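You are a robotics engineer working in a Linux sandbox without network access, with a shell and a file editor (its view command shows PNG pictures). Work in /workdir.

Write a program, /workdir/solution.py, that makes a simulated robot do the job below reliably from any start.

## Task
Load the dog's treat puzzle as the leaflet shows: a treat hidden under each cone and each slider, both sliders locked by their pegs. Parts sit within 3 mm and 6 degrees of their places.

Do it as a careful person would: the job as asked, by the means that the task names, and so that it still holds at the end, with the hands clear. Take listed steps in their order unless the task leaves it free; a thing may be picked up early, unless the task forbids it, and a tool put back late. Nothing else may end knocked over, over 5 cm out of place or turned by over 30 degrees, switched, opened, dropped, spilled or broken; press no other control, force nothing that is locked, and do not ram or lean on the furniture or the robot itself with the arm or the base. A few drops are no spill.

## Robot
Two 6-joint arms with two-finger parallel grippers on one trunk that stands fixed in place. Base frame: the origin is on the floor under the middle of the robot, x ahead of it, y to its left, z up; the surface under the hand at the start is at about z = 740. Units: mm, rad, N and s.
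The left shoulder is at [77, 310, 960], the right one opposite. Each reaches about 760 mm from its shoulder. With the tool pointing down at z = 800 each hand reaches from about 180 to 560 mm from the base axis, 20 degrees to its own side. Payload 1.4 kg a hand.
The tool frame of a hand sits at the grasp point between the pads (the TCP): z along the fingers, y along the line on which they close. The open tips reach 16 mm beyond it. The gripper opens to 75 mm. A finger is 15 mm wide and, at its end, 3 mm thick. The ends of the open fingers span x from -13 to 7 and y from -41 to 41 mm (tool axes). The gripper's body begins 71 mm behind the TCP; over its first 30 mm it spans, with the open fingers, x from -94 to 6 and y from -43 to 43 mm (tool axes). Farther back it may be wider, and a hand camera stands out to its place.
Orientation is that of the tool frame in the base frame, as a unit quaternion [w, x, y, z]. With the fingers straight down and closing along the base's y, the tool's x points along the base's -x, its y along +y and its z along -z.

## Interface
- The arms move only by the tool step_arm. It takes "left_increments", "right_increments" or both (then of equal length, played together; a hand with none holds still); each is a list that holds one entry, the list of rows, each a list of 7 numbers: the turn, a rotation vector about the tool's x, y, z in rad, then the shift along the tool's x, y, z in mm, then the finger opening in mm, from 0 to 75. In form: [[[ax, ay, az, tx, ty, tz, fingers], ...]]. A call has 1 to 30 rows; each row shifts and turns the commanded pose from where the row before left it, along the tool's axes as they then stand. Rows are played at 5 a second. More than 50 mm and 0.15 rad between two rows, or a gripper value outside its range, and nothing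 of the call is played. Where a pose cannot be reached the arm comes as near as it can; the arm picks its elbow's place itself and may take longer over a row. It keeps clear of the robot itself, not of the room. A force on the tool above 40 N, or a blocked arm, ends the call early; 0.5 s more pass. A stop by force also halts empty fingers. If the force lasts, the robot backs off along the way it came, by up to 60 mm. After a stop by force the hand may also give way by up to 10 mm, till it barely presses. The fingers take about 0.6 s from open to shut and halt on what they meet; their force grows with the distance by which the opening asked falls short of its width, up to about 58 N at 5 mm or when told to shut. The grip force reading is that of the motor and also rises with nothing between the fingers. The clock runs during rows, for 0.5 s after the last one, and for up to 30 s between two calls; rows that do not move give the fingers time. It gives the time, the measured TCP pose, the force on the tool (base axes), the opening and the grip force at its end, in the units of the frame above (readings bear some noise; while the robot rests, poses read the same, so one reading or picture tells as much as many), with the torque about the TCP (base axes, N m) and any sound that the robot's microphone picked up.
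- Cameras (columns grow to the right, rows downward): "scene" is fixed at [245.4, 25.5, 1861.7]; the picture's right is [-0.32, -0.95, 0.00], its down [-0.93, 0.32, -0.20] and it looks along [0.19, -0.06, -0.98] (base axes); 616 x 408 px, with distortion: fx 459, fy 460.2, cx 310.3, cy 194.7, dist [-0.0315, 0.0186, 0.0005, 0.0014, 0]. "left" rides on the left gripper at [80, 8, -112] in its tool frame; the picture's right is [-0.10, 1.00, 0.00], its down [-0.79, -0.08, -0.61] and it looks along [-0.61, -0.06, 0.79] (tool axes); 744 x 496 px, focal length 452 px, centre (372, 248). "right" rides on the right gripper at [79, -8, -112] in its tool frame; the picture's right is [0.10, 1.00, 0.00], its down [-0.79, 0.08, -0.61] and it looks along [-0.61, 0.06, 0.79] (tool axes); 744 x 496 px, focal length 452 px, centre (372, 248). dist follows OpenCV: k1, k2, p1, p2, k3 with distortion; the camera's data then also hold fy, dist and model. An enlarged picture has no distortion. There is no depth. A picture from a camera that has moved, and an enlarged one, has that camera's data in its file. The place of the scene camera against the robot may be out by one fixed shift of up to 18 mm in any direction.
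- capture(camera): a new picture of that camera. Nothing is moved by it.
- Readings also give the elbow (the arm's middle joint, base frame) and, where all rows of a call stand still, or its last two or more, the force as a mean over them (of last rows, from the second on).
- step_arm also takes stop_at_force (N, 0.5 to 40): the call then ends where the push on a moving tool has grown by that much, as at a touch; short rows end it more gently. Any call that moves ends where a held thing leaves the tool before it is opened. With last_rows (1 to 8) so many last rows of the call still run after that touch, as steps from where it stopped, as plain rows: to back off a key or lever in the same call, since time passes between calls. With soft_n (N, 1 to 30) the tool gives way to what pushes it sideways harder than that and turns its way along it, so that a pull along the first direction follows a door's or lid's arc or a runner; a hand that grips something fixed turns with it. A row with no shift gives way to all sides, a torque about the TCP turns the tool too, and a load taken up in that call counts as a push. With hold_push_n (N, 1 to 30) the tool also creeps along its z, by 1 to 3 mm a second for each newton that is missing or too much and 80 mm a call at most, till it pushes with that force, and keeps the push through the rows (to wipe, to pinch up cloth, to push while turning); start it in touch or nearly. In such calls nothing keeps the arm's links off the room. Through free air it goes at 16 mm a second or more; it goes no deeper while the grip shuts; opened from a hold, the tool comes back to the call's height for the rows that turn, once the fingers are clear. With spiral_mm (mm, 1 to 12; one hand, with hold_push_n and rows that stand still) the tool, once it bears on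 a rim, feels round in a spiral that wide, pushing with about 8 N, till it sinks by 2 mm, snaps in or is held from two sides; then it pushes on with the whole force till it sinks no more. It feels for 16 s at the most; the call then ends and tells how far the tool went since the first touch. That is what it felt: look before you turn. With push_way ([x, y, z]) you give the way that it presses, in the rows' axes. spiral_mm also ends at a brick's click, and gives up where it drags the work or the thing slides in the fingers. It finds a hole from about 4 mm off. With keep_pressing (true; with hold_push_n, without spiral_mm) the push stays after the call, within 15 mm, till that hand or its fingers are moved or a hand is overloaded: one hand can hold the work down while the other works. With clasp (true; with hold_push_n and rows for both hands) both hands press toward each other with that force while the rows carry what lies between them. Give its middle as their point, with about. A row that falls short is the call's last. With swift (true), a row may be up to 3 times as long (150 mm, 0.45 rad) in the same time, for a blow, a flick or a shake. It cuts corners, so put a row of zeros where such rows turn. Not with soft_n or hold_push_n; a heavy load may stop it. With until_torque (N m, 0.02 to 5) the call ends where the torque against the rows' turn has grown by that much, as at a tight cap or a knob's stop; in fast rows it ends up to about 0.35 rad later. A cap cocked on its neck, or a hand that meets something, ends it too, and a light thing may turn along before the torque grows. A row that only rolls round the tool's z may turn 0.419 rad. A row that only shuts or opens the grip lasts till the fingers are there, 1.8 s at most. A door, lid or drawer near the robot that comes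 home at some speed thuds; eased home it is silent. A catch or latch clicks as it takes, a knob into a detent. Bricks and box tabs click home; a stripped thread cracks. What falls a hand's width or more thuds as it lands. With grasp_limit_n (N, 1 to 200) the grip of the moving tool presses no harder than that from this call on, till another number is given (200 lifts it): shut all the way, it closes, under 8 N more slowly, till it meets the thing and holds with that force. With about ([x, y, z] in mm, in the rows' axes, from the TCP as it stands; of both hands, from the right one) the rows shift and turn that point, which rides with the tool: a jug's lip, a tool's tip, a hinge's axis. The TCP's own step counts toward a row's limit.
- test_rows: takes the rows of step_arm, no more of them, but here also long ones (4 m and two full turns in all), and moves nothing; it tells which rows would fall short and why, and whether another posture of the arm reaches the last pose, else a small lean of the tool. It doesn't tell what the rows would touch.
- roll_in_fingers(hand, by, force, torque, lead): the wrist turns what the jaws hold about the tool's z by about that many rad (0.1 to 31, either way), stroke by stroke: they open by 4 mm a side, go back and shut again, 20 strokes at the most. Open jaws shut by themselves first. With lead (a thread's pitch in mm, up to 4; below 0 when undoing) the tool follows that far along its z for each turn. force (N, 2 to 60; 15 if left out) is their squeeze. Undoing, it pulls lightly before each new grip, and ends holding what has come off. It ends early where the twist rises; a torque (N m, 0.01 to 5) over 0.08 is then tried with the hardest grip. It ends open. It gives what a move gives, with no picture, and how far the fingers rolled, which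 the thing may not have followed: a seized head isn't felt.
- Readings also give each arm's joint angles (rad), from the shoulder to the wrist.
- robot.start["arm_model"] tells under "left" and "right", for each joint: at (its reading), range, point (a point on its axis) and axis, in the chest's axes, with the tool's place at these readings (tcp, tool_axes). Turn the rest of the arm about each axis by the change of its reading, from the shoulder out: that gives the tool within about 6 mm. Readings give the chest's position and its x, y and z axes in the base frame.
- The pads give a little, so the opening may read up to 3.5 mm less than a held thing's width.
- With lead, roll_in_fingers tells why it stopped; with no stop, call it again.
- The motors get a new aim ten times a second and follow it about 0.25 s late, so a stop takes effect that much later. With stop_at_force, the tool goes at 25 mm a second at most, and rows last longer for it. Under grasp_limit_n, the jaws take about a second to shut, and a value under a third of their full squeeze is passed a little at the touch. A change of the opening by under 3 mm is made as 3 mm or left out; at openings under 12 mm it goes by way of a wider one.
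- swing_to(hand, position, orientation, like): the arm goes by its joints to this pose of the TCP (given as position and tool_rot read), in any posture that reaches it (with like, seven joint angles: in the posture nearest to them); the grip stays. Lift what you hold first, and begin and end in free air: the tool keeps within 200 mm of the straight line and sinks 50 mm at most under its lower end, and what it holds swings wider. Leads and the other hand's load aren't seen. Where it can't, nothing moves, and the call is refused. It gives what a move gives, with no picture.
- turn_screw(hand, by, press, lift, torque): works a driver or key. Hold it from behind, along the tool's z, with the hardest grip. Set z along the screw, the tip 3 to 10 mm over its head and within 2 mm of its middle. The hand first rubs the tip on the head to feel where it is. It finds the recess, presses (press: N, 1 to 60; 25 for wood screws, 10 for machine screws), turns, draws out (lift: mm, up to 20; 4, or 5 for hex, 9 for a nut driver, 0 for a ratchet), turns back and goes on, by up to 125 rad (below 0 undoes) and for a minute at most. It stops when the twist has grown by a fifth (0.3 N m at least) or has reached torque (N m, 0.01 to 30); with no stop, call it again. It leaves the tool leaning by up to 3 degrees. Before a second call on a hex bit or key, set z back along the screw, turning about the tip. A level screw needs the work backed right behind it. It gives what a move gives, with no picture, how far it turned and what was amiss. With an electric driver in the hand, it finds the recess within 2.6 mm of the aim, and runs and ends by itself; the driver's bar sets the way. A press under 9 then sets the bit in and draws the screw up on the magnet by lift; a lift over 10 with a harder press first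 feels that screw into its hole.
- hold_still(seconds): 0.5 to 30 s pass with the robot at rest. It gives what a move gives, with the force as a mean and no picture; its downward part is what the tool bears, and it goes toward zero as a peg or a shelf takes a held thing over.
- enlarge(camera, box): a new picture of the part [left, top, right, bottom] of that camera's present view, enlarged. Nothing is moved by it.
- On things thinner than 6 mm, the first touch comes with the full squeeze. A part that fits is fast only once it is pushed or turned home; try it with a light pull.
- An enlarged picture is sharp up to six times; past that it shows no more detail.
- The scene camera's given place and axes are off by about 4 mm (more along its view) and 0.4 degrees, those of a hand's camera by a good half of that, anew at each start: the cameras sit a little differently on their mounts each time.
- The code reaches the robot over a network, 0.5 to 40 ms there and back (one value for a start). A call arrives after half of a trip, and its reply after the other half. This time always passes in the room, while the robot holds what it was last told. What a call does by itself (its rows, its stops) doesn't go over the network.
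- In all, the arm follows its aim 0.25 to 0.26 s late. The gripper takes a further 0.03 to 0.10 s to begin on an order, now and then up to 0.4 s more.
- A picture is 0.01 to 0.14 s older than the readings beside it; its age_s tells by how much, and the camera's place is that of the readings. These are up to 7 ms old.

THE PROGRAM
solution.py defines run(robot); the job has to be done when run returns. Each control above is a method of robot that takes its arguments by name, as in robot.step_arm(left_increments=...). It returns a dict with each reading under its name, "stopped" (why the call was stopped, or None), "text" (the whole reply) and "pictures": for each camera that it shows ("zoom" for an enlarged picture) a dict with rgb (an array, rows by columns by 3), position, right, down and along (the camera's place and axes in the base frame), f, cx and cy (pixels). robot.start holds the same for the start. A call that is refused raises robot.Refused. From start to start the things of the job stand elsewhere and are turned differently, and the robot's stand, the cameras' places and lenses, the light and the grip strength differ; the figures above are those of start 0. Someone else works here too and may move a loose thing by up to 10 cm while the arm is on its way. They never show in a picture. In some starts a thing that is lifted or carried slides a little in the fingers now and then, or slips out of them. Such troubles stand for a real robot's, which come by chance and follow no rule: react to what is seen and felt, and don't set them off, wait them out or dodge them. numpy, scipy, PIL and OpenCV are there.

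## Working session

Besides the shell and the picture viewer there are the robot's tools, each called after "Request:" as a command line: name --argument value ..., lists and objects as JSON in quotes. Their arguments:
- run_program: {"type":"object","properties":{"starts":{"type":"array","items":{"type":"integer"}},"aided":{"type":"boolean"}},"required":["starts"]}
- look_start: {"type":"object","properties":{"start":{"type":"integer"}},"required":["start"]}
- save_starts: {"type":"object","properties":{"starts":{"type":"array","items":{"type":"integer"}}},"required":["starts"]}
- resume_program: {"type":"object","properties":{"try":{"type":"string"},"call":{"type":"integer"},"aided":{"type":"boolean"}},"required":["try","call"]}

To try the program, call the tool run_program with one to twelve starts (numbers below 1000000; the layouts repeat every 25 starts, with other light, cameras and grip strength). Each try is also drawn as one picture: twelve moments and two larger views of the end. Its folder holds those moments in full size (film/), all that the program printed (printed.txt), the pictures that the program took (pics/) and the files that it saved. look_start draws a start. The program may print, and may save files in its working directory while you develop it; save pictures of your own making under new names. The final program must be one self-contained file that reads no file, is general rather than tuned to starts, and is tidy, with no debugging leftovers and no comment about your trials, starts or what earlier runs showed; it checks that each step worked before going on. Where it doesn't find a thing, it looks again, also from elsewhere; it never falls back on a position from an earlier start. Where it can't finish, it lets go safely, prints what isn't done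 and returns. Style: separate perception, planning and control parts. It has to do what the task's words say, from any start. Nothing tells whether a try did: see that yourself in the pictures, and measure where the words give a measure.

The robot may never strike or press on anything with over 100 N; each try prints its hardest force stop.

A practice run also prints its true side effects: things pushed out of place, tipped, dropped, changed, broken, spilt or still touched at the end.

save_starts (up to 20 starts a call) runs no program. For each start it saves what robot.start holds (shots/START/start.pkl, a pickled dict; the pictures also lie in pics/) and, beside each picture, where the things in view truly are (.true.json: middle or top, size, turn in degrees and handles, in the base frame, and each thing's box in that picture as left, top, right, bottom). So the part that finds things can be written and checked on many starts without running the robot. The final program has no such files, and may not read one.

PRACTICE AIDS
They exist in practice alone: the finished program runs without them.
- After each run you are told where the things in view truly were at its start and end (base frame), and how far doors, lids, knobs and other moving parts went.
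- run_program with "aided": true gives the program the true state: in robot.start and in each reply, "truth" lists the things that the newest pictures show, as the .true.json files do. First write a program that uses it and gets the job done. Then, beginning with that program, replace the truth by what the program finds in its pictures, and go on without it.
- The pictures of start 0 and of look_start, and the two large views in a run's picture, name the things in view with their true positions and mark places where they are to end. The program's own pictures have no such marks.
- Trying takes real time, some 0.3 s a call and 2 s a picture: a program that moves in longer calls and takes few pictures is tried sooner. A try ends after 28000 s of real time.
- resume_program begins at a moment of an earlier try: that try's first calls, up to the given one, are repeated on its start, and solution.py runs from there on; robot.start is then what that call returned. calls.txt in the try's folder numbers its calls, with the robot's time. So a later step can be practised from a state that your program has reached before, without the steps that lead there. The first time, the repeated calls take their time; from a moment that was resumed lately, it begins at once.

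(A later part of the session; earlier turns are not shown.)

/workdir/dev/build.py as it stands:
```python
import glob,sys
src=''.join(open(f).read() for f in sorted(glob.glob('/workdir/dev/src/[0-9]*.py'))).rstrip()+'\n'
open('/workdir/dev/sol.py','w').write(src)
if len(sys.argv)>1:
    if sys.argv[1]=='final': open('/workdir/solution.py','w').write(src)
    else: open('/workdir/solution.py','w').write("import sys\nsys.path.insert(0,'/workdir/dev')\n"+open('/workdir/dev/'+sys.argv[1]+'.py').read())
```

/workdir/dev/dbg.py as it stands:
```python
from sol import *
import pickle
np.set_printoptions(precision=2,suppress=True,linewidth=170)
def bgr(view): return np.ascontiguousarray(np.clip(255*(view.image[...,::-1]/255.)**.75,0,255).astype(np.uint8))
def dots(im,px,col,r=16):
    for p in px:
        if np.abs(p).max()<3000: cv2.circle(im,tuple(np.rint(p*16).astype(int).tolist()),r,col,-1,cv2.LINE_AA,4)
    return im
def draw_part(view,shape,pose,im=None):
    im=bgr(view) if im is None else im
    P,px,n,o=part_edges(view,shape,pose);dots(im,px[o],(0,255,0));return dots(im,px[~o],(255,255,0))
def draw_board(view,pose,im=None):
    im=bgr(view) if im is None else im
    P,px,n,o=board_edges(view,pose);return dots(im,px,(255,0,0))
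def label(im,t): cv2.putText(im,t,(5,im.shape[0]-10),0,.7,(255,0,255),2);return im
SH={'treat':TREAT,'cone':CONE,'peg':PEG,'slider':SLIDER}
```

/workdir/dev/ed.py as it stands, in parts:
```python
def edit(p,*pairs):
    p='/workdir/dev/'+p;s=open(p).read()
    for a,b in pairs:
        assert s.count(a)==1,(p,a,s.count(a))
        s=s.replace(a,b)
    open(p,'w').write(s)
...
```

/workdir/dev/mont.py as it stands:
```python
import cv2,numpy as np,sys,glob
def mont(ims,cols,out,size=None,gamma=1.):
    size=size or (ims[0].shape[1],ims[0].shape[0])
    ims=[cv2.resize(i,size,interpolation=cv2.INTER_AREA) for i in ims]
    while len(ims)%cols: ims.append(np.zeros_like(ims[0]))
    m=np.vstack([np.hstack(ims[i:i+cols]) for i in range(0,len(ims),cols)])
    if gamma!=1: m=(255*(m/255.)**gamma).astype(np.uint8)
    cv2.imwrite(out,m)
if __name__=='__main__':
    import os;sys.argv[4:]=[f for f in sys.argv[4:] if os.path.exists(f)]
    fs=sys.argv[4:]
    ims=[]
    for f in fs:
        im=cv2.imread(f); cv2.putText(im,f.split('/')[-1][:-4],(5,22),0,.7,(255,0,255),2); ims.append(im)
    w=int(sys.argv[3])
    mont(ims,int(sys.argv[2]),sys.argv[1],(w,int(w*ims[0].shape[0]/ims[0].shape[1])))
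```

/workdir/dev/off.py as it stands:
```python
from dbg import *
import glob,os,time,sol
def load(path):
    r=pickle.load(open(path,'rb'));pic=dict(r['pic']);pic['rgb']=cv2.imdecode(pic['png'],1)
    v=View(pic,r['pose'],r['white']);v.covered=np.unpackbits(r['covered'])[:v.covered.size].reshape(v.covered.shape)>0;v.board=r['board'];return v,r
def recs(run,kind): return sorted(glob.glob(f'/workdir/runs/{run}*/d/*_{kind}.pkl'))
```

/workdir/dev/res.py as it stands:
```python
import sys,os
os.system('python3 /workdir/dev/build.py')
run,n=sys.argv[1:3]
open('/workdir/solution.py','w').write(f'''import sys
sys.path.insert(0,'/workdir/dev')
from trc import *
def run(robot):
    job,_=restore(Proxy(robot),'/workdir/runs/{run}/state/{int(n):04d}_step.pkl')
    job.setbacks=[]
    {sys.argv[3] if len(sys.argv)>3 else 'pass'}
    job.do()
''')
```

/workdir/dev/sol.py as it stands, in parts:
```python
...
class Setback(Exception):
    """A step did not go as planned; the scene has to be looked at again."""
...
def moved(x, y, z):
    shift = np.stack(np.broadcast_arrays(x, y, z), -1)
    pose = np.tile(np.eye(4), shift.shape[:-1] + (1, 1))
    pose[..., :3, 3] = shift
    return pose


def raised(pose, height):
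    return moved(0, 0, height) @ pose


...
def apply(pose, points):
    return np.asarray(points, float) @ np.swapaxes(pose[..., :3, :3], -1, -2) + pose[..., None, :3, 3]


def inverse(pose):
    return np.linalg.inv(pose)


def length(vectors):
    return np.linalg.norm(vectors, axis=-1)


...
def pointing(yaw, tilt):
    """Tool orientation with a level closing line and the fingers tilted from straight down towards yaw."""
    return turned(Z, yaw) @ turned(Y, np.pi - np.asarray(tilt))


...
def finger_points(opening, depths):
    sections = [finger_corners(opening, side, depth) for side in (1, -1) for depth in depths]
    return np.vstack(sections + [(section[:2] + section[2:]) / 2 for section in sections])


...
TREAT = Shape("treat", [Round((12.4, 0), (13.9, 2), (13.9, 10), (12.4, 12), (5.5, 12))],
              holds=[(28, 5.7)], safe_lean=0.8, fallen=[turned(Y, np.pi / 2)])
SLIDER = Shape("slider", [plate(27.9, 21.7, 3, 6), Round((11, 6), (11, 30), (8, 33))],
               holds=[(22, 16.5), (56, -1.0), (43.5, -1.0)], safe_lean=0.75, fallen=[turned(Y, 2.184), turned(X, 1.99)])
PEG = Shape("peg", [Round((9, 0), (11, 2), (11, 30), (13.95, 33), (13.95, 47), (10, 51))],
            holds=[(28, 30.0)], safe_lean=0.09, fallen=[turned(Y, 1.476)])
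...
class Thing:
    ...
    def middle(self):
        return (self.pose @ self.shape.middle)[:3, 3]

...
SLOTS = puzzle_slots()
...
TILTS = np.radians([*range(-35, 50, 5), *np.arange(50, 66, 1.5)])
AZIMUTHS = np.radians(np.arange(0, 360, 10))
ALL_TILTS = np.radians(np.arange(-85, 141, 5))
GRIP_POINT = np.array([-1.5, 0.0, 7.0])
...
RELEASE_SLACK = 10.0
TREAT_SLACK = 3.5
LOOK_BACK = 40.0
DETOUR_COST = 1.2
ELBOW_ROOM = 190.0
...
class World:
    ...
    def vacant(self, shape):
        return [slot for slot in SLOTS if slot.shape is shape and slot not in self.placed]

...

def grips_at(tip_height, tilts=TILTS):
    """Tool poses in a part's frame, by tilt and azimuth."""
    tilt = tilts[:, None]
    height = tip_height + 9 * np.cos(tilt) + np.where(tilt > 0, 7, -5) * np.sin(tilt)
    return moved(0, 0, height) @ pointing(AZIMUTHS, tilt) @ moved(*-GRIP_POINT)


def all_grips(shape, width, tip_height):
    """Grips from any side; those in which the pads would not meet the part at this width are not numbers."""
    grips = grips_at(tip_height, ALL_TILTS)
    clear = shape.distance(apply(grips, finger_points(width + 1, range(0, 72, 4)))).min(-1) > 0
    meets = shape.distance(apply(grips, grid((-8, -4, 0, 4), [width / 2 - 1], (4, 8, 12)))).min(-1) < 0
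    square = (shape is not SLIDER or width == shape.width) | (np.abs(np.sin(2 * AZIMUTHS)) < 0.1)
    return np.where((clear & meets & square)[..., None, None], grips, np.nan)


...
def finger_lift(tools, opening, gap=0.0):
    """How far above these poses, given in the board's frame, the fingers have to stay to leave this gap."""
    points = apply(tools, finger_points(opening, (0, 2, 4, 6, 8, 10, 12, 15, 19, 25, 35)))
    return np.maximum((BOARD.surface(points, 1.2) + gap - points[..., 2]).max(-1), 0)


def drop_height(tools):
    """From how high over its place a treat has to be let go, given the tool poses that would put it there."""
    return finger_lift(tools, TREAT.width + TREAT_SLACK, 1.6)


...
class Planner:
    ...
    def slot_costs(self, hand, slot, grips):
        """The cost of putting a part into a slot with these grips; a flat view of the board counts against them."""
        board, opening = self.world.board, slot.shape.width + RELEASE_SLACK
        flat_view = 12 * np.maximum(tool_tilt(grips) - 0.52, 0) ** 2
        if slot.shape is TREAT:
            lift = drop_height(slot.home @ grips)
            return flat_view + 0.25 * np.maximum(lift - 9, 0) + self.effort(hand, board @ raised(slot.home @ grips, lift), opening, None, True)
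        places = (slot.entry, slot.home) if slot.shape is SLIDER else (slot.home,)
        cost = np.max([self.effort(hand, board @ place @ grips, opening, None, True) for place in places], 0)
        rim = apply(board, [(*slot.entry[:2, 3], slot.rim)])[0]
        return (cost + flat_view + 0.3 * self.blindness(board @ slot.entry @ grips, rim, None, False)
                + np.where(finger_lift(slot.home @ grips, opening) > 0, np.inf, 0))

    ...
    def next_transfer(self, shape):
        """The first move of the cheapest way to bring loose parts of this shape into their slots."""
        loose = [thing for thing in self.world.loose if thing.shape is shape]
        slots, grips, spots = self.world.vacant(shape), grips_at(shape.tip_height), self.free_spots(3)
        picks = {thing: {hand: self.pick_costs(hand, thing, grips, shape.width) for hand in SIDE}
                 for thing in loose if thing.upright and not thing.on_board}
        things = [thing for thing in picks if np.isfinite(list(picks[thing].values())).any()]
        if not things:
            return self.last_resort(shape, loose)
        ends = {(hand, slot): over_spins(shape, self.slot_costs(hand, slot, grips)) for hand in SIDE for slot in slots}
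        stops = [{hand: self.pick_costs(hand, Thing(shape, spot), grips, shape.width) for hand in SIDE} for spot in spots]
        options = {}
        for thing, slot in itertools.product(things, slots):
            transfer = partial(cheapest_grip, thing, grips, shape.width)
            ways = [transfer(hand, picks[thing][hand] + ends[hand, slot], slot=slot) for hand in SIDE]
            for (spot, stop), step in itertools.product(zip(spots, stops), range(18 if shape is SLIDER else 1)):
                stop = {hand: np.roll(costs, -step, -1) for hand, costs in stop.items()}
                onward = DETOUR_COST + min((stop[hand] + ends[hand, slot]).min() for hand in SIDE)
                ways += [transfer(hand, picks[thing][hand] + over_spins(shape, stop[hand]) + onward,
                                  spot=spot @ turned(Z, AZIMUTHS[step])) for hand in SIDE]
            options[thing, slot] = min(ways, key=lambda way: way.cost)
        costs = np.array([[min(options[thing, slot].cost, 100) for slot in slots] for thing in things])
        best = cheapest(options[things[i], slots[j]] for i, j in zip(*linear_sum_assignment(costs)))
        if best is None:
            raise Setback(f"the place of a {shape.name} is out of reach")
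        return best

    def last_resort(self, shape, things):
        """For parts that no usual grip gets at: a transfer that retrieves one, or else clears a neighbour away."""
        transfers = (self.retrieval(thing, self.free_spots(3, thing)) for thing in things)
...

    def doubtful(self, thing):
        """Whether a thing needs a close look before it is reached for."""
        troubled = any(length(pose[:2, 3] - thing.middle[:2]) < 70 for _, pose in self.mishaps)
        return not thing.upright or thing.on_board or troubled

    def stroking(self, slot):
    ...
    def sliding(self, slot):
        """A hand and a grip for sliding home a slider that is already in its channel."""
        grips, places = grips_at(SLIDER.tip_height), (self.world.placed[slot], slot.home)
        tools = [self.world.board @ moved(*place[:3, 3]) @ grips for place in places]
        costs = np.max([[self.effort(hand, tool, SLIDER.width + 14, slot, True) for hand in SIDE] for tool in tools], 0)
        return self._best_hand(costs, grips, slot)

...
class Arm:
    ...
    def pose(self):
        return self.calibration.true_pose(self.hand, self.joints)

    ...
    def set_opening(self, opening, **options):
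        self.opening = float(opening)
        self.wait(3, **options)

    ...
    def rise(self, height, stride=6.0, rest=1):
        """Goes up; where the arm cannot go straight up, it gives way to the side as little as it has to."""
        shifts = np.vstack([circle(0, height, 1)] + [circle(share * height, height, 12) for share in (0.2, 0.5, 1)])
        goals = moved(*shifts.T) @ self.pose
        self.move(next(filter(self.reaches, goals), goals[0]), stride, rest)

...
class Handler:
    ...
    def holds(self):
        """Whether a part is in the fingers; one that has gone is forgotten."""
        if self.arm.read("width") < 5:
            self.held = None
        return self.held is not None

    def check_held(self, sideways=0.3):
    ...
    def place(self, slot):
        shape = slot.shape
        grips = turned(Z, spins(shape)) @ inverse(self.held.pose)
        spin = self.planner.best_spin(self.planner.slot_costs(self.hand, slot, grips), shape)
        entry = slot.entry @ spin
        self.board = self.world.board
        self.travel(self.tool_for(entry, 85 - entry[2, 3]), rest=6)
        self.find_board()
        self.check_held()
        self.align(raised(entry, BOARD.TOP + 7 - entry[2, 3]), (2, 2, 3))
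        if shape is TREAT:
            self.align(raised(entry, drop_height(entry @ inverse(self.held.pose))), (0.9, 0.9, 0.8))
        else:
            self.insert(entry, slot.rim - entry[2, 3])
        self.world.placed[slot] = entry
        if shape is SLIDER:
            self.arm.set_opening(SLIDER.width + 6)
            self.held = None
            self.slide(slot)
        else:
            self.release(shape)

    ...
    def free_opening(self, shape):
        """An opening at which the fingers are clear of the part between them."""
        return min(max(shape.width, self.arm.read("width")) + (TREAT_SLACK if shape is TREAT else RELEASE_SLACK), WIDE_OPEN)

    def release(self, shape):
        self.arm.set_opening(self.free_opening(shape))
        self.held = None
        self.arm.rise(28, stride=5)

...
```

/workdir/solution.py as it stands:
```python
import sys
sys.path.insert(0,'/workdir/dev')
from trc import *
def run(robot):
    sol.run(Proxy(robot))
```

```bash
cd /workdir/dev; cp -r src src_041; cat > /tmp/p1.py <<'EOF'
from ed import *
edit('src/40_planning.py',
('''def grips_at(tip_height, tilts=TILTS):
    """Tool poses in a part's frame, by tilt and azimuth."""
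    tilt = tilts[:, None]
    height = tip_height + 9 * np.cos(tilt) + np.where(tilt > 0, 7, -5) * np.sin(tilt)
    return moved(0, 0, height) @ pointing(AZIMUTHS, tilt) @ moved(*-GRIP_POINT)
''','''def grips_at(shape, tip_height, tilts=TILTS):
    """Tool poses in a part's frame, by tilt and azimuth; a treat is so flat that the pads' lower corners take it."""
    tilt = tilts[:, None]
    corner = np.interp(tilt, (-0.3, 0.3), (-3, 2)), 0, np.interp(np.abs(tilt), (1.15, 1.45), (12.5, 7))
    tools = pointing(AZIMUTHS, tilt) @ inverse(moved(*corner if shape is TREAT else GRIP_POINT))
    return raised(tools, tip_height - apply(tools, finger_points(0, [0]))[..., 2].min(-1))
'''),
('grips = grips_at(tip_height, ALL_TILTS)','grips = grips_at(shape, tip_height, ALL_TILTS)'),
('self.world.vacant(shape), grips_at(shape.tip_height)','self.world.vacant(shape), grips_at(shape, shape.tip_height)'),
('grips_at(SLIDER.tip_height)','grips_at(SLIDER, SLIDER.tip_height)'),
('TREAT.width + TREAT_SLACK, 1.6)','TREAT.width + TREAT_SLACK, 2.6)'),
('np.maximum(lift - 9, 0)','np.maximum(lift - 9.5, 0)'),
('''            raise Setback(f"the place of a {shape.name} is out of reach")
        return best
''','''            raise Setback(f"the place of a {shape.name} is out of reach")
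        if shape is TREAT:
            best.grip = raised(best.grip, -DEEPER * min(self.troubles(best.thing), 2))
        return best
'''),
('''    def doubtful(self, thing):
        """Whether a thing needs a close look before it is reached for."""
        troubled = any(length(pose[:2, 3] - thing.middle[:2]) < 70 for _, pose in self.mishaps)
        return not thing.upright or thing.on_board or troubled
''','''    def troubles(self, thing):
        """How many mishaps there have been near a thing."""
        return sum(length(pose[:2, 3] - thing.middle[:2]) < 70 for _, pose in self.mishaps)

    def doubtful(self, thing):
        """Whether a thing needs a close look before it is reached for."""
        return not thing.upright or thing.on_board or self.troubles(thing) > 0
'''),
('''TREAT_SLACK = 3.5
''','''TREAT_SLACK = 3.5
DEEPER = 1.2
'''),
('''"""The first move of the cheapest way to bring loose parts of this shape into their slots."""''',
 '''"""The first move of the cheapest way to bring loose parts of this shape into their slots.

        A treat that has given trouble is gripped deeper.
        """'''))
edit('src/20_models.py',('holds=[(28, 5.7)]','holds=[(28, 6.3)]'))
edit('src/60_skills.py',('''        self.arm.set_opening(self.free_opening(shape))
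        self.held = None
        self.arm.rise(28, stride=5)''','''        self.held = None
        self.arm.set_opening(self.free_opening(shape))
        self.arm.rise(28, stride=5)'''),
('''            self.arm.set_opening(SLIDER.width + 6)
            self.held = None
''','''            self.held = None
            self.arm.set_opening(SLIDER.width + 6)
'''))
EOF
python3 /tmp/p1.py 2>&1 || (cp /tmp/p1.py ./p1.py; python3 p1.py; rm p1.py); python3 build.py; python3 - <<'EOF'
import sol, numpy as np
from sol import *
def old(tip_height, tilts=TILTS):
    tilt = tilts[:, None]
    height = tip_height + 9 * np.cos(tilt) + np.where(tilt > 0, 7, -5) * np.sin(tilt)
    return moved(0, 0, height) @ pointing(AZIMUTHS, tilt) @ moved(*-GRIP_POINT)
print(np.abs(old(30,ALL_TILTS)-grips_at(PEG,30,ALL_TILTS)).max())
g=grips_at(TREAT,6.3,ALL_TILTS)
ag=all_grips(TREAT,28,6.3)
for t,a,b in zip(ALL_TILTS,g[:,0],ag[:,0]):
    print(round(np.degrees(t)), apply(a,[(5.5,0,16),(-6.5,0,16)])[:,[0,2]].round(1).tolist(), np.isfinite(b).all())
EOF
grep -n "" ../runs/041_start85/log.txt | sed -n '/ 229 /,+25p' | cut -c1-220 | head -50
```

```text
Traceback (most recent call last):
  File "/tmp/p1.py", line 1, in <module>
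    from ed import *
ModuleNotFoundError: No module named 'ed'
7.105427357601002e-15
-85 [[-9.7, 18.3], [-8.7, 6.3]] True
-80 [[-9.4, 18.1], [-7.3, 6.3]] True
-75 [[-8.4, 17.9], [-5.3, 6.3]] True
-70 [[-7.4, 17.6], [-3.3, 6.3]] True
-65 [[-6.8, 17.2], [-1.7, 6.3]] True
-60 [[-7.3, 16.7], [-1.3, 6.3]] True
-55 [[-7.7, 16.1], [-0.9, 6.3]] True
-50 [[-8.1, 15.5], [-0.4, 6.3]] True
-45 [[-8.5, 14.8], [0.0, 6.3]] True
-40 [[-8.8, 14.0], [0.4, 6.3]] True
-35 [[-9.0, 13.2], [0.9, 6.3]] True
-30 [[-9.1, 12.3], [1.3, 6.3]] True
-25 [[-9.2, 11.4], [1.7, 6.3]] True
-20 [[-9.2, 10.4], [2.1, 6.3]] True
-15 [[-8.8, 9.4], [2.8, 6.3]] True
-10 [[-7.9, 8.4], [3.9, 6.3]] True
-5 [[-7.0, 7.3], [4.9, 6.3]] True
0 [[-6.0, 6.3], [6.0, 6.3]] True
5 [[-4.9, 6.3], [7.0, 7.3]] True
10 [[-3.9, 6.3], [7.9, 8.4]] True
15 [[-2.8, 6.3], [8.8, 9.4]] True
20 [[-2.1, 6.3], [9.2, 10.4]] True
25 [[-1.7, 6.3], [9.2, 11.4]] True
30 [[-1.3, 6.3], [9.1, 12.3]] True
35 [[-0.9, 6.3], [9.0, 13.2]] True
40 [[-0.4, 6.3], [8.8, 14.0]] True
45 [[0.0, 6.3], [8.5, 14.8]] True
50 [[0.4, 6.3], [8.1, 15.5]] True
55 [[0.9, 6.3], [7.7, 16.1]] True
60 [[1.3, 6.3], [7.3, 16.7]] True
65 [[1.7, 6.3], [6.8, 17.2]] True
70 [[3.3, 6.3], [7.4, 17.6]] True
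75 [[5.3, 6.3], [8.4, 17.9]] True
80 [[7.3, 6.3], [9.4, 18.1]] True
85 [[8.7, 6.3], [9.7, 18.3]] True
90 [[9.0, 6.3], [9.0, 18.3]] True
95 [[9.3, 6.3], [8.2, 18.3]] True
100 [[9.5, 6.3], [7.4, 18.1]] True
105 [[9.6, 6.3], [6.5, 17.9]] True
110 [[9.7, 6.3], [5.6, 17.6]] True
115 [[9.6, 6.3], [4.6, 17.2]] True
120 [[9.5, 6.3], [3.5, 16.7]] True
125 [[9.4, 6.3], [2.5, 16.1]] True
130 [[9.1, 6.3], [1.4, 15.5]] True
135 [[8.8, 6.3], [0.4, 14.8]] True
140 [[8.5, 6.3], [-0.7, 14.0]] True
```

```bash
cd /workdir/dev; python3 - <<'EOF'
import sol, numpy as np
from sol import *
def old(tip_height, tilts=TILTS):
    tilt = tilts[:, None]
    height = tip_height + 9 * np.cos(tilt) + np.where(tilt > 0, 7, -5) * np.sin(tilt)
    return moved(0, 0, height) @ pointing(AZIMUTHS, tilt) @ moved(*-GRIP_POINT)
for slot in (SLOTS[0],SLOTS[6]):
    print(slot.name)
    a=finger_lift(slot.home@old(5.7),31.5,1.6); b=drop_height(slot.home@grips_at(TREAT,6.3))
    for t,x,y in list(zip(TILTS,a,b))[::2]:
        print(round(np.degrees(t)), x[[0,3,6,9]].round(1), y[[0,3,6,9]].round(1))
EOF
python3 res.py 041_start85 229 'sol.MOST_STEPS=2'; grep -n "" ../runs/041_start85/calls.txt | sed -n 228,232p | cut -c1-150
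```

```text
treat under slider 1
-35 [20.6 20.6 18.2 16.1] [21.  21.  19.2 17.4]
-25 [20.6 20.6 17.4 12.7] [21.  21.  17.8 14.7]
-15 [20.6 20.6 17.5  9.6] [21.  21.  17.9 10. ]
-5 [20.6 20.6 16.9  9.6] [21.  21.  17.3 10. ]
5 [20.6 20.6 15.3  9.6] [21.  21.  17.8 10. ]
15 [20.6 20.6 15.1  9.6] [21.  21.  17.9 10. ]
25 [20.6 20.6 15.5  9.6] [21.  21.  15.9 10. ]
35 [20.6 20.6 13.7  9.6] [21.  21.  14.1 10. ]
45 [20.6 20.6 12.4  9.6] [21.  19.6 12.8 10. ]
52 [20.6 20.6 11.6  9.6] [21. 21. 15. 10.]
54 [20.6 20.6 12.3  9.6] [21.  21.  15.4 10. ]
58 [20.6 20.6 12.9  9.6] [21.  21.  15.9 10. ]
60 [20.6 20.6 13.6  9.6] [21.  21.  16.3 10. ]
64 [20.6 20.6 14.3 10.1] [21.  21.  16.8 10.5]
treat under cone 1
-35 [17.6 17.6 17.6 17.6] [18. 18. 18. 18.]
-25 [15.3 15.3 15.3 15.3] [15.7 15.7 15.7 15.7]
-15 [13.3 13.3 13.3 13.3] [13.7 13.7 13.7 13.7]
-5 [13.3 13.3 13.3 13.3] [13.7 13.7 13.7 13.7]
5 [11. 11. 11. 11.] [11.4 11.4 11.4 11.4]
15 [9.6 9.6 9.6 9.6] [10.7 10.7 10.7 10.7]
25 [9.6 9.6 9.6 9.6] [10. 10. 10. 10.]
35 [9.6 9.6 9.6 9.6] [10. 10. 10. 10.]
45 [9.6 9.6 9.6 9.6] [10.7 10.7 10.7 10.7]
52 [9.6 9.6 9.6 9.6] [12. 12. 12. 12.]
54 [10. 10. 10. 10.] [12.7 12.7 12.7 12.7]
58 [10.9 10.9 10.9 10.9] [13.3 13.3 13.3 13.3]
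60 [11.7 11.7 11.7 11.7] [14. 14. 14. 14.]
64 [12.6 12.6 12.6 12.6] [14.7 14.7 14.7 14.7]
228:228 314.9 s step_arm
229:229 317.1 s step_arm
230:230 319.2 s step_arm
231:231 325.8 s step_arm
232:232 327.7 s step_arm
```

Request:
resume_program --try "041_start85" --call 229 --aided true

```text
start 85: the program ran to its end; ended at 408 s after 54 calls; force stops 0; side effects: none; picture: runs/042_start85/film.png
truly, at the start (base frame, mm): puzzle board middle [619.0, -71.0, 756.0], turned -91.0 degrees; round dog treat middle [432.0, 181.0, 746.0], turned -31.0 degrees; round dog treat middle [596.0, 315.0, 746.0], turned -59.0 degrees; round dog treat middle [488.0, 220.0, 746.0], turned 74.0 degrees; round dog treat middle [364.0, -207.0, 746.0], turned -64.0 degrees; round dog treat middle [336.0, -288.0, 746.0], turned -171.0 degrees; puzzle cone middle [461.0, 76.0, 764.0], turned 52.0 degrees; puzzle cone middle [552.0, 220.0, 764.0], turned -75.0 degrees; puzzle cone middle [633.0, -306.0, 764.0], turned -9.0 degrees; puzzle slider middle [565.0, 141.0, 756.0], turned 0.0 degrees; locking peg middle [739.0, 220.0, 765.0], turned 104.0 degrees; puzzle slider middle [730.0, -334.0, 756.0], turned -94.0 degrees; locking peg middle [506.0, -321.0, 765.0], turned -73.0 degrees
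truly, at the end (base frame, mm): puzzle board middle [619.0, -71.0, 756.0], turned -91.0 degrees; round dog treat middle [670.0, -119.0, 754.0], turned -52.0 degrees; round dog treat middle [455.0, 370.0, 746.0], turned -57.0 degrees; round dog treat middle [572.0, 24.0, 754.0], turned 43.0 degrees; round dog treat middle [570.0, -70.0, 754.0], turned 14.0 degrees; round dog treat middle [568.0, -164.0, 754.0], turned 127.0 degrees; puzzle cone middle [485.0, 126.0, 764.0], turned 55.0 degrees; puzzle cone middle [552.0, 220.0, 764.0], turned -75.0 degrees; puzzle cone middle [633.0, -306.0, 764.0], turned -9.0 degrees; puzzle slider middle [565.0, 141.0, 756.0], turned 0.0 degrees; locking peg middle [739.0, 220.0, 765.0], turned 104.0 degrees; puzzle slider middle [730.0, -334.0, 756.0], turned -94.0 degrees; locking peg middle [506.0, -321.0, 765.0], turned -73.0 degrees
Looking again: the treat is not in the fingers.
Looking again: the treat cannot be put there as it is held.
Not done: the treat under slider 1 is not in its place; the slider 1 is not in its place; the peg behind slider 1 is not in its place; the slider 2 is not in its place; the peg behind slider 2 is not in its place; the cone 1 is not in its place; the cone 2 is not in its place; the cone 3 is not in its place.
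```

```bash
cd /workdir/runs/042_start85; cut -c1-250 log.txt | head -70; ls d state; cat /workdir/dev/trc.py
```

```text
[230]   step r n=8 t=319  F=[ 1.1  0.  -0.5] w=31.7 g=0.0 lag [-0.27 -1.35 -0.71] q [15. 66. 44. 29. -4. -4.]
[232]   step r n=7 t=328  F=[ 0.1  1.3 -1.1] w=31.7 g=0.1 lag [-1.88  0.4  -3.21] q [-61. -12. 119.  62.  -0.  -0.]
[240]  seated scene treat 151/164 score 149 cov 0.95 [47.12 51.43  8.3 ] -0.0
[240]  seated scene treat 147/163 score 148 cov 1.00 [-93.69 -49.08   8.31] 0.0
[240]  seated scene treat 165/173 score 162 cov 1.00 [  0.32 -49.71   8.31] 0.0
[240]  seated scene treat 169/177 score 165 cov 1.00 [ 94.63 -49.89   8.31] 0.0
[240] SURVEY board [631.19 -70.89] -91.3 [('t', 610, 315), ('s', 742, -334), ('s', 576, 142), ('p', 517, -321), ('p', 755, 223), ('c', 646, -306), ('c', 498, 126), ('c', 564, 221)] placed t[1.3 0.9] t[0.3 0.3] t[-0.4  0.1] t[-0.9  1.4]
[240]   TRUTH board [619.0, -71.0, 756.0] -91.0 treat [47.1 51.8 14. ] t0; treat [-94.2 -48.7  14. ] t0; treat [ -0.1 -49.   14. ] t0; treat [ 93.9 -49.4  14. ] t0
[240] TRANSFER ('left', 'treat', array([610.16, 314.66, 740.  ]), 'tilt', 52, 'treat under slider 1', np.float64(5.12))
[240] PICK
[241]   step l n=26 t=340  F=[-1.   0.4 -0.2] w=48.3 g=0.1 lag [-2.38 -0.05  1.4 ] q [  2.  33. 120. -28.   2.   4.]
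[242]  slide [0.11 1.99 0.15] 0.9
[243]  fit treat 150/174 [ 0.28  0.01 -0.   -3.51  0.29  1.39] at [606.76 316.94 741.54]
[244]   step l n=8 t=342  F=[-0.8 -0.1  0.9] w=48.3 g=0.2 lag [ 0.48 -0.31  0.42] q [  2.  40. 116. -31.   3.   5.]
[245]  fit treat 150/175 [0.16 0.04 0.   0.35 1.67 0.21] at [607.11 318.61 741.75]
[246]   step l n=8 t=345  F=[-0.5 -1.3  1.4] w=48.3 g=0.0 lag [1.31 0.05 1.9 ] q [  2.  44. 111. -31.   3.   5.]
[247]  fit treat 141/174 [-0.01 -0.06 -0.01  0.02  1.25 -0.07] at [607.13 319.86 741.67]
[248]   step l n=4 t=346  F=[0.4 0.1 1.1] w=48.3 g=0.0 lag [0.72 0.16 0.56] q [  3.  44. 111. -31.   3.   5.]
[249]  fit treat 144/175 [-0.01  0.01  0.   -0.18  0.03 -0.18] at [606.96 319.89 741.49]
[250]   step l n=4 t=348  F=[-0.1 -0.5  1.4] w=48.3 g=0.1 lag [0.79 0.23 0.44] q [  3.  44. 111. -31.   3.   5.]
[251]  fit treat 144/175 [ 0.02 -0.05 -0.01  0.06  0.03  0.09] at [607.02 319.91 741.59]
[252]   step l n=3 t=352 {'grasp_limit_n': 3} F=[-0.3 -0.2 -0.5] w=0.0 g=1.3 lag [2.39 0.53 1.64] q [  3.  44. 111. -31.   3.   5.]
[253]   step l n=3 t=354  F=[1.5 0.1 0.1] w=48.0 g=0.1 lag [-0.01  0.33 -0.36] q [  3.  44. 112. -31.   3.   5.]
[253] SETBACK the treat is not in the fingers
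[254]   step l n=8 t=356  F=[ 0.6 -0.2 -1. ] w=48.0 g=0.1 lag [ 0.29  0.7  -1.12] q [  3.  38. 111. -26.   3.   5.]
[255]   step l n=20 t=360  F=[ 0.4 -0.9 -1. ] w=48.0 g=0.0 lag [ 1.01  0.71 -2.11] q [ 45. -11. 118.  62.   1.   0.]
[263]  seated scene treat 152/164 score 150 cov 0.97 [47.14 51.44  8.29] -0.0
[263]  seated scene treat 149/163 score 149 cov 1.00 [-93.7  -49.05   8.3 ] 0.0
[263]  seated scene treat 165/173 score 162 cov 1.00 [  0.32 -49.7    8.31] 0.0
[263]  seated scene treat 168/177 score 164 cov 1.00 [ 94.61 -49.89   8.3 ] 0.0
[263] SURVEY board [631.19 -70.88] -91.3 [('t', 603, 315), ('s', 742, -334), ('s', 577, 141), ('p', 517, -321), ('p', 755, 223), ('c', 646, -306), ('c', 498, 126), ('c', 564, 221)] placed t[1.3 0.9] t[0.3 0.3] t[-0.4  0.1] t[-0.9  1.4]
[263]   TRUTH board [619.0, -71.0, 756.0] -91.0 treat [47.1 51.8 14. ] t0; treat [-94.2 -48.7  14. ] t0; treat [ -0.1 -49.   14. ] t0; treat [ 93.9 -49.4  14. ] t0
[264]   step l n=24 t=372  F=[-2.2  1.2  0.5] w=75.0 g=0.0 lag [ 0.23  1.56 -1.08] q [-0. 45. 67. 51.  8. 31.]
[266]  fit treat 147/172 [-0.32 -0.02 -0.01 -0.42 -0.03  0.61] at [602.81 314.77 740.61]
[266] EXAMINED left treat [602.81 314.77 746.  ] axis [0. 0. 1.] True
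[266] TRANSFER ('left', 'treat', array([602.81, 314.77, 740.  ]), 'tilt', 52, 'treat under slider 1', np.float64(5.26))
[266] PICK
[267]   step l n=19 t=377  F=[-0.3 -0.1  0.5] w=47.0 g=0.0 lag [-1.04  0.24  0.01] q [17. 50. 81. 28. 51. 72.]
[268]  slide [-0.05 -0.04  0.79] 0.91
[269]  fit treat 151/175 [ 0.19 -0.25  0.   -2.15  4.17  1.98] at [600.61 318.9  742.77]
[270]   step l n=8 t=380  F=[0.3 0.  0.3] w=47.0 g=0.0 lag [-0.25 -0.34  0.64] q [15. 53. 82. 23. 51. 70.]
[271]  fit treat 138/174 [ 0.09  0.03  0.01  0.24 -1.95 -0.12] at [600.84 316.96 742.64]
[272]   step l n=8 t=382  F=[-2.4 -1.3 -0.1] w=47.0 g=0.1 lag [-0.39 -0.49 -0.46] q [13. 55. 81. 19. 50. 68.]
[273]  fit treat 132/174 [-0.01 -0.02 -0.   -0.07 -0.37 -0.24] at [600.77 316.59 742.41]
[274]   step l n=3 t=385 {'grasp_limit_n': 3} F=[1.6 1.2 1. ] w=25.5 g=2.6 lag [ 0.01 -0.29 -0.66] q [13. 55. 81. 19. 50. 68.]
[275]   step l n=7 t=387  F=[ 0.3 -0.4 -0.8] w=25.5 g=2.8 lag [-0.44 -0.39 -3.27] q [13. 53. 81. 23. 50. 68.]
[276]  fit treat 118/149 [ 0.45  0.47 -0.09 -2.2   2.41  0.64] at [598.12 318.64 764.85]
[276]   held [11.02 -0.72 15.56] ax [-0.79  0.   -0.61] on board [-388.7   -41.72   24.85] axis [0.67 0.41] yaw 91.1
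[276] PLACE
[276] SETBACK the treat cannot be put there as it is held
[277]   step l n=8 t=389  F=[ 1.5  1.1 -0.4] w=25.5 g=2.7 lag [ 0.17 -0.28 -2.56] q [13. 49. 79. 27. 50. 67.]
[278]   step l n=9 t=392  F=[ 0.2  1.4 -0.7] w=25.5 g=2.9 lag [ 0.86 -0.46 -2.15] q [ 26.  29. 108.  34.  53.  88.]
[278] LET_GO
[279]   step l n=22 t=397  F=[-0.1 -0.6  0.3] w=25.5 g=2.6 lag [ 0.06 -0.67  2.32] q [ 26.  39. 111.  21.  53.  88.]
[279] RELEASE
[280]   step l n=3 t=398  F=[-0.2 -0.1  0.1] w=31.5 g=0.0 lag [-0.14 -0.67  1.82] q [ 26.  39. 111.  21.  53.  88.]
[281]   step l n=8 t=400  F=[-0.1 -0.5 -0.7] w=31.5 g=0.1 lag [-0.34 -0.17  0.06] q [ 26.  35. 111.  26.  53.  88.]
[282]   step l n=8 t=402  F=[ 0.3  0.4 -0.9] w=31.5 g=0.0 lag [ 0.36 -0.47  0.27] q [ 26.  30. 109.  32.  53.  88.]
[283]   step l n=25 t=408  F=[0.6 0.3 0.9] w=31.5 g=0.1 lag [ 0.41 -0.19  1.19] q [ 45. -12. 117.  63.   0.   0.]
d:
0236_scene.jpg
0236_scene.pkl
0240_scene.jpg
0240_scene.pkl
0242_look.jpg
0242_look.pkl
0243_part.pkl
0243_treat.jpg
0245_part.pkl
0245_treat.jpg
0247_part.pkl
0247_treat.jpg
0249_part.pkl
0249_treat.jpg
0251_part.pkl
0251_treat.jpg
0259_scene.jpg
0259_scene.pkl
0263_scene.jpg
0263_scene.pkl
0266_part.pkl
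0266_treat.jpg
0268_look.jpg
0268_look.pkl
0269_part.pkl
0269_treat.jpg
0271_part.pkl
0271_treat.jpg
0273_part.pkl
0273_treat.jpg
0276_part.pkl
0276_treat.jpg

state:
0229_step.pkl
0253_step.pkl
0276_place.pkl
"""debug monkeypatches"""
from dbg import *
import sol,time,os
LOG=open('log.txt','w',buffering=1);N=[0];TR=[None];REC={}
D=np.array([57.3,57.3,57.3,1,1,1])
def log(*a): print(f'[{N[0]}]',*a,file=LOG)
class Proxy:
    verbose=0
    def __init__(s,r): s.r=r;s.start=r.start;s.Refused=r.Refused
    def __getattr__(s,name):
        f=getattr(s.r,name)
        def g(**k):
            r=f(**k);N[0]+=1
            if 'truth' in r: TR[0]=r['truth']
            if name=='step_arm':
                h='left' if 'left_increments' in k else 'right';rows=k[h+'_increments'][0]
                o={a:b for a,b in k.items() if 'incr' not in a}
                s.last=f"  step {h[0]} n={len(rows)} t={r['time_s']:.0f} {o or ''} F={np.array(r[h+'_contact_force'])} w={r[h+'_width']} g={r[h+'_grasp_force']}"+(f" STOP {r['stopped']}" if r['stopped'] else '')
                extra=[l for l in r['text'].split('\n') if not l.startswith(('left','right','time_s','chest'))]
                extra+=[l for l in r['text'].split('\n') if 'out of reach' in l]
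                if extra: log('  TEXT',' / '.join(extra)[:400])
                if getattr(s,'verbose',0): log(r['text'],[k for k in r])
            return r
        return g
def wrap(obj,name,after=None,before=None):
    f=getattr(obj,name)
    def g(*a,**k):
        if before: before(*a,**k)
        r=f(*a,**k)
        if after: after(r,*a,**k)
        return r
    setattr(obj,name,g)
os.makedirs('d',exist_ok=True)
def sv(name,im): cv2.imwrite(f'd/{N[0]:04d}_{name}.jpg',im,[1,88])
def rec(kind,view,**k):
    pickle.dump(dict(kind=kind,n=N[0],pic=view.pic,pose=view.pose,white=view.white,covered=np.packbits(view.covered),board=view.board,**k),open(f'd/{N[0]:04d}_{kind}.pkl','wb'))
def a_view(r,self,picture,pose,white): self.pic={k:picture[k] for k in ('f','cx','cy')};self.pic['png']=cv2.imencode('.png',picture['rgb'])[1];self.white=white
wrap(View,'__init__',a_view)
wrap(Arm,'play',lambda r,s,*a,**k:log(s.robot.last,'lag',(s.reading-s.command)[:3,3],'q',np.degrees(s.joints).round()))
def a_part(f,view,shape,guess,doubt,*a,**k):
    if QUIET[0]: return
    log(f' fit {shape.name} {f.matched}/{f.expected}',change_between(guess,f.pose)*D,'at',f.pose[:3,3]);sv(shape.name,label(draw_part(view,shape,f.pose),str(N[0])));rec('part',view,shape=shape.name,guess=guess,doubt=doubt,fit=f.pose)
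wrap(sol,'fit_part',a_part)
def a_board(f,view,guess,doubt,*a,**k):
    if view.eye[2]>1200: return
    log(f' fit board {f.matched}/{f.expected}',change_between(guess,f.pose)*D);sv('board',label(draw_board(view,f.pose),str(N[0])));rec('board',view,guess=guess,doubt=doubt,fit=f.pose)
wrap(sol,'fit_board',a_board)
QUIET=[0]
def a_slide(r,v,sh,g,*a):
    if not QUIET[0]: log(' slide',(r.pose-g)[:3,3],round(r.share,2));sv('look',draw_part(v,sh,r.pose));rec('look',v,shape=sh.name,guess=g)
wrap(sol,'slide_onto',a_slide)
def a_search(f,view,shape,guesses,doubt):
    QUIET[0]=0;g=guesses[len(guesses)//2];log(f' SEARCH {shape.name} {f.matched}/{f.expected}',change_between(g,f.pose)*D);sv('search',label(draw_part(view,shape,f.pose),str(N[0])));rec('search',view,shape=shape.name,guesses=guesses,doubt=doubt,fit=f.pose)
wrap(sol,'search_part',a_search,lambda *a:QUIET.__setitem__(0,1))
wrap(sol,'refind_board',lambda f,view,guess:(log(f' refind board {f.matched}/{f.expected}',change_between(guess,f.pose)*D),sv('board',label(draw_board(view,f.pose),str(N[0]))),rec('refind',view,guess=guess,fit=f.pose)))
wrap(sol,'fingertip_shift',lambda r,v,tool,o:(log(' tips',r),sv('tips',bgr(v)),rec('tips',v,tool=tool,opening=o)))
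def tilt(g): return int(round(np.degrees(np.arctan2(-g[2,0],-g[2,2]))))
wrap(Planner,'next_transfer',lambda t,s,*a,**k:log('TRANSFER',t and (t.hand,t.thing.shape.name,t.thing.pose[:3,3],'tilt',tilt(t.grip),t.slot and t.slot.name,round(t.cost,2))))
wrap(Planner,'retrieval',lambda t,s,*a,**k:log('NO RETRIEVAL') if t is None else log('RIGHTING',t.hand,'width',t.width,t.thing.shape.name,t.thing.middle,'lean',np.degrees(lean(t.thing.pose)).round(),'grip tilt',tilt(t.grip),'world tilt',tilt(t.thing.pose@t.grip),'to',t.spot[:3,3],'lean',np.degrees(lean(t.spot)).round(),round(t.cost,2)))
wrap(Handler,'examine',lambda r,s,t,p:log('EXAMINED',s.hand,t.shape.name,t.middle,'axis',t.pose[:3,2],t in s.world.loose))
def a_held(r,s,*a,**k):
    if s.held is None: return
    h=s.held.pose;p=s.arm.pose@h;o=''
    if s.board is not None: b=inverse(s.board)@p;o=f'on board {b[:3,3]} axis {b[:2,2]*57.3} yaw {np.degrees(heading(b)):.1f}'
    log('  held',h[:3,3],'ax',h[:3,2],o)
wrap(Handler,'check_held',a_held)
def truth_on_board():
    T=TR[0] or [];b=[t for t in T if 'board' in t['name']]
    if not b: return
    B=on_table(*b[0]['centre'][:2],np.radians(b[0]['yaw']));o=[]
    for t in T:
        p=apply(inverse(B),[t['centre']])[0]
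        if t is not b[0] and abs(p[0])<170 and abs(p[1])<110: o.append(f"{t['name'].split()[-1]} {p.round(1)} t{t['tilt']}")
    log('  TRUTH board',b[0]['centre'],b[0]['yaw'],'; '.join(o))
def a_survey(r,s,*a,**k):
    w=s.world;log('SURVEY board',w.board[:2,3],np.degrees(heading(w.board)).round(1),[(t.shape.name[0]+('' if t.upright else f'/{np.degrees(lean(t.pose)):.0f}')+'B'*int(t.on_board),*t.middle[:2].round().astype(int).tolist()) for t in w.loose],'placed',' '.join(f'{x.shape.name[0]}{w.offset(x).round(1)}' for x in w.placed));truth_on_board()
wrap(Job,'survey',a_survey)
def odd():
    o=[(t['name'].split()[-1],t['centre'],t['tilt']) for t in TR[0] or [] if t.get('tilt',0)>8]
    if o: log('  TILTED',o)
wrap(Job,'survey',lambda *a:odd())
wrap(SceneCamera,'look',lambda v,s,p:(sv('scene',bgr(v)),rec('scene',v)))
wrap(Handler,'look_around',lambda r,s,p:log('LOOK_AROUND',s.hand,p[:3,3],[(t.shape.name[0],*t.pose[:3,3].round().astype(int).tolist()) for t in s.world.loose]))
for n in ('pick','place','set_down','release','align','insert','slide','centre_treat','reach_slider','let_go','seat'): wrap(Handler,n,before=lambda s,*a,n=n,**k:log(n.upper()))
_init=Setback.__init__
def _sb(s,*a): log('SETBACK',*a);_init(s,*a)
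Setback.__init__=_sb
def ready(job,hands):
    for h in hands:
        for k in range(3):
            job.park();job.survey()
            try: job.calibrate(h);break
            except Setback: pass

wrap(Arm,'stir',before=lambda s,r:log('STIR',r))

JOB=[None]
wrap(Job,'__init__',lambda r,s,*a:JOB.__setitem__(0,s))
class Pk(pickle.Pickler):
    def persistent_id(s,o):
        if isinstance(o,Proxy): return ('robot',0)
        if isinstance(o,Slot): return ('slot',o.name)
        if isinstance(o,Shape): return ('shape',o.name)
        if isinstance(o,np.ndarray) and o.ndim==3 and o.dtype==np.uint8: return ('img',o.shape)
def snap(tag,*extra):
    os.makedirs('state',exist_ok=True);Pk(open(f'state/{N[0]:04d}_{tag}.pkl','wb')).dump((JOB[0],extra))
def restore(robot,path):
    class U(pickle.Unpickler):
        def persistent_load(s,p): return robot if p[0]=='robot' else np.zeros(p[1],np.uint8) if p[0]=='img' else SH[p[1]] if p[0]=='shape' else [x for x in SLOTS if x.name==p[1]][0]
    job,extra=U(open(path,'rb')).load();job.world.platform=job.calibration.robot_pose;JOB[0]=job;N[0]=int(os.path.basename(path)[:4]);return job,extra
wrap(Job,'step',before=lambda s:snap('step'))
wrap(Handler,'place',before=lambda s,slot:snap('place',s,slot),after=lambda r,s,slot:snap('placed',s,slot))

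def a_seat(f,view,slot,place):
    shape=slot.shape
    b=inverse(view.board)@f.pose;cov=coverage(view,shape,f.pose);who='scene' if view.eye[2]>1200 else 'hand'
    log(f' seated {who} {shape.name} {f.matched}/{f.expected} score {f.score:.0f} cov {cov:.2f}',b[:3,3],np.degrees(heading(b)).round(1));
    if who=='hand': sv('seat'+who,label(draw_part(view,shape,f.pose,draw_board(view,view.board)),str(N[0])));rec('seat'+who,view,shape=shape.name,slot=slot.name,place=place,fit=f.pose)
wrap(sol,'fit_seated',a_seat)
wrap(Planner,'stroking',lambda r,s,slot:log('STROKING',slot.name,r[0],tilt(r[1]),np.degrees(bearing(r[1])).round()))
wrap(Planner,'sliding',lambda r,s,slot:log('SLIDING',slot.name,r[0],tilt(r[1]),np.degrees(bearing(r[1])).round()))
wrap(sol,'fit_tipped',lambda f,view,slot:(log(f' tipped {f.matched}/{f.expected}',apply(inverse(view.board)@f.pose,[(0,0,6)]),f.pose[:3,2]),sv('tipped',label(draw_part(view,TREAT,f.pose),str(N[0])))))
wrap(Handler,'drag',before=lambda s,c,g:log('DRAG',g))
def a_track(r,s):
    if s.arm.opening==0 and not s.held: log('  tip',(inverse(s.board)@s.arm.pose@moved(5.5,0,TIP))[:3,3])
wrap(Handler,'track_board',a_track)
```

```bash
cd /workdir/dev; python3 - <<'EOF'
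from off import *
import pickle
for n in (251,273):
    view,rec=load(f'/workdir/runs/042_start85/d/{n:04d}_part.pkl')
    im=draw_part(view,TREAT,rec['fit'])
    print(im.shape, view.eye, rec['fit'][:3,3])
    cv2.imwrite(f'/tmp/a{n}.png',im)
EOF
python3 mont.py /tmp/m.png 2 800 /tmp/a251.png /tmp/a273.png ../runs/042_start85/d/0242_look.jpg ../runs/042_start85/d/0276_treat.jpg; grep -n "def fingertip_shift" -A45 src/30_perception.py
```

```text
(496, 744, 3) [462.39 327.4  770.66] [607.02 319.91 741.59]
(496, 744, 3) [535.17 446.52 769.92] [600.77 316.59 742.41]
380:def fingertip_shift(view, tool, opening):
381-    """How far the camera sits from its given place, in the tool frame; None if the tips do not stand out."""
382-    tips = apply(tool, [(5.5, side * opening / 2, TIP) for side in (1, -1)])
383-    pixels, reach = view.pixels(tips), view.focal / 22
384-    across = unit(pixels[0] - pixels[1])
385-    rows, columns = np.mgrid[:view.size[1], :view.size[0]]
386-    found = []
387-    for pixel, side in zip(pixels, (1, -1)):
388-        near = np.hypot(columns - pixel[0], rows - pixel[1]) < reach
389-        dark, bright = np.percentile(view.light[near], (4, 70))
390-        finger = opened(view.light < np.log((np.exp(dark) + np.exp(bright)) / 2), 1) & near
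391-        if bright - dark < 0.45 or not 0.02 < finger.sum() / near.sum() < 0.55 or len(blobs(finger, 1)) > 1:
392-            return None
393-        spots = np.column_stack([columns[finger], rows[finger]])
394-        found.append(spots[np.argsort(spots @ (np.array([across[1], -across[0]]) * np.sign(across[0])
395-                                               - 0.7 * side * across))[-3:]].mean(0))
396-    squares = [np.eye(3) - np.outer(ray, ray) for ray in unit(view.rays(found))]
397-    eye = np.linalg.solve(sum(squares), sum(square @ tip for square, tip in zip(squares, tips)))
398-    miss = max(length(square @ (tip - eye)) for square, tip in zip(squares, tips))
399-    return (eye - view.eye) @ tool[:3, :3] if miss < 0.5 and length(eye - view.eye) < 12 else None
400-
401-
402-def enlarged(robot, camera, lens, points):
403-    pixels = np.clip(lens.pixels(points), 0, lens.size)
404-    low, high = pixels.min(0), pixels.max(0)
405-    half = lens.size / 2 * np.clip(np.max((high - low) / lens.size), 1 / 6, 1)
406-    middle = np.clip((low + high) / 2, half, lens.size - half)
407-    box = [int(round(value)) for value in (*(middle - half), *(middle + half))]
408-    return robot.enlarge(camera=camera, box=box)["pictures"]["zoom"]
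409-
410-
```

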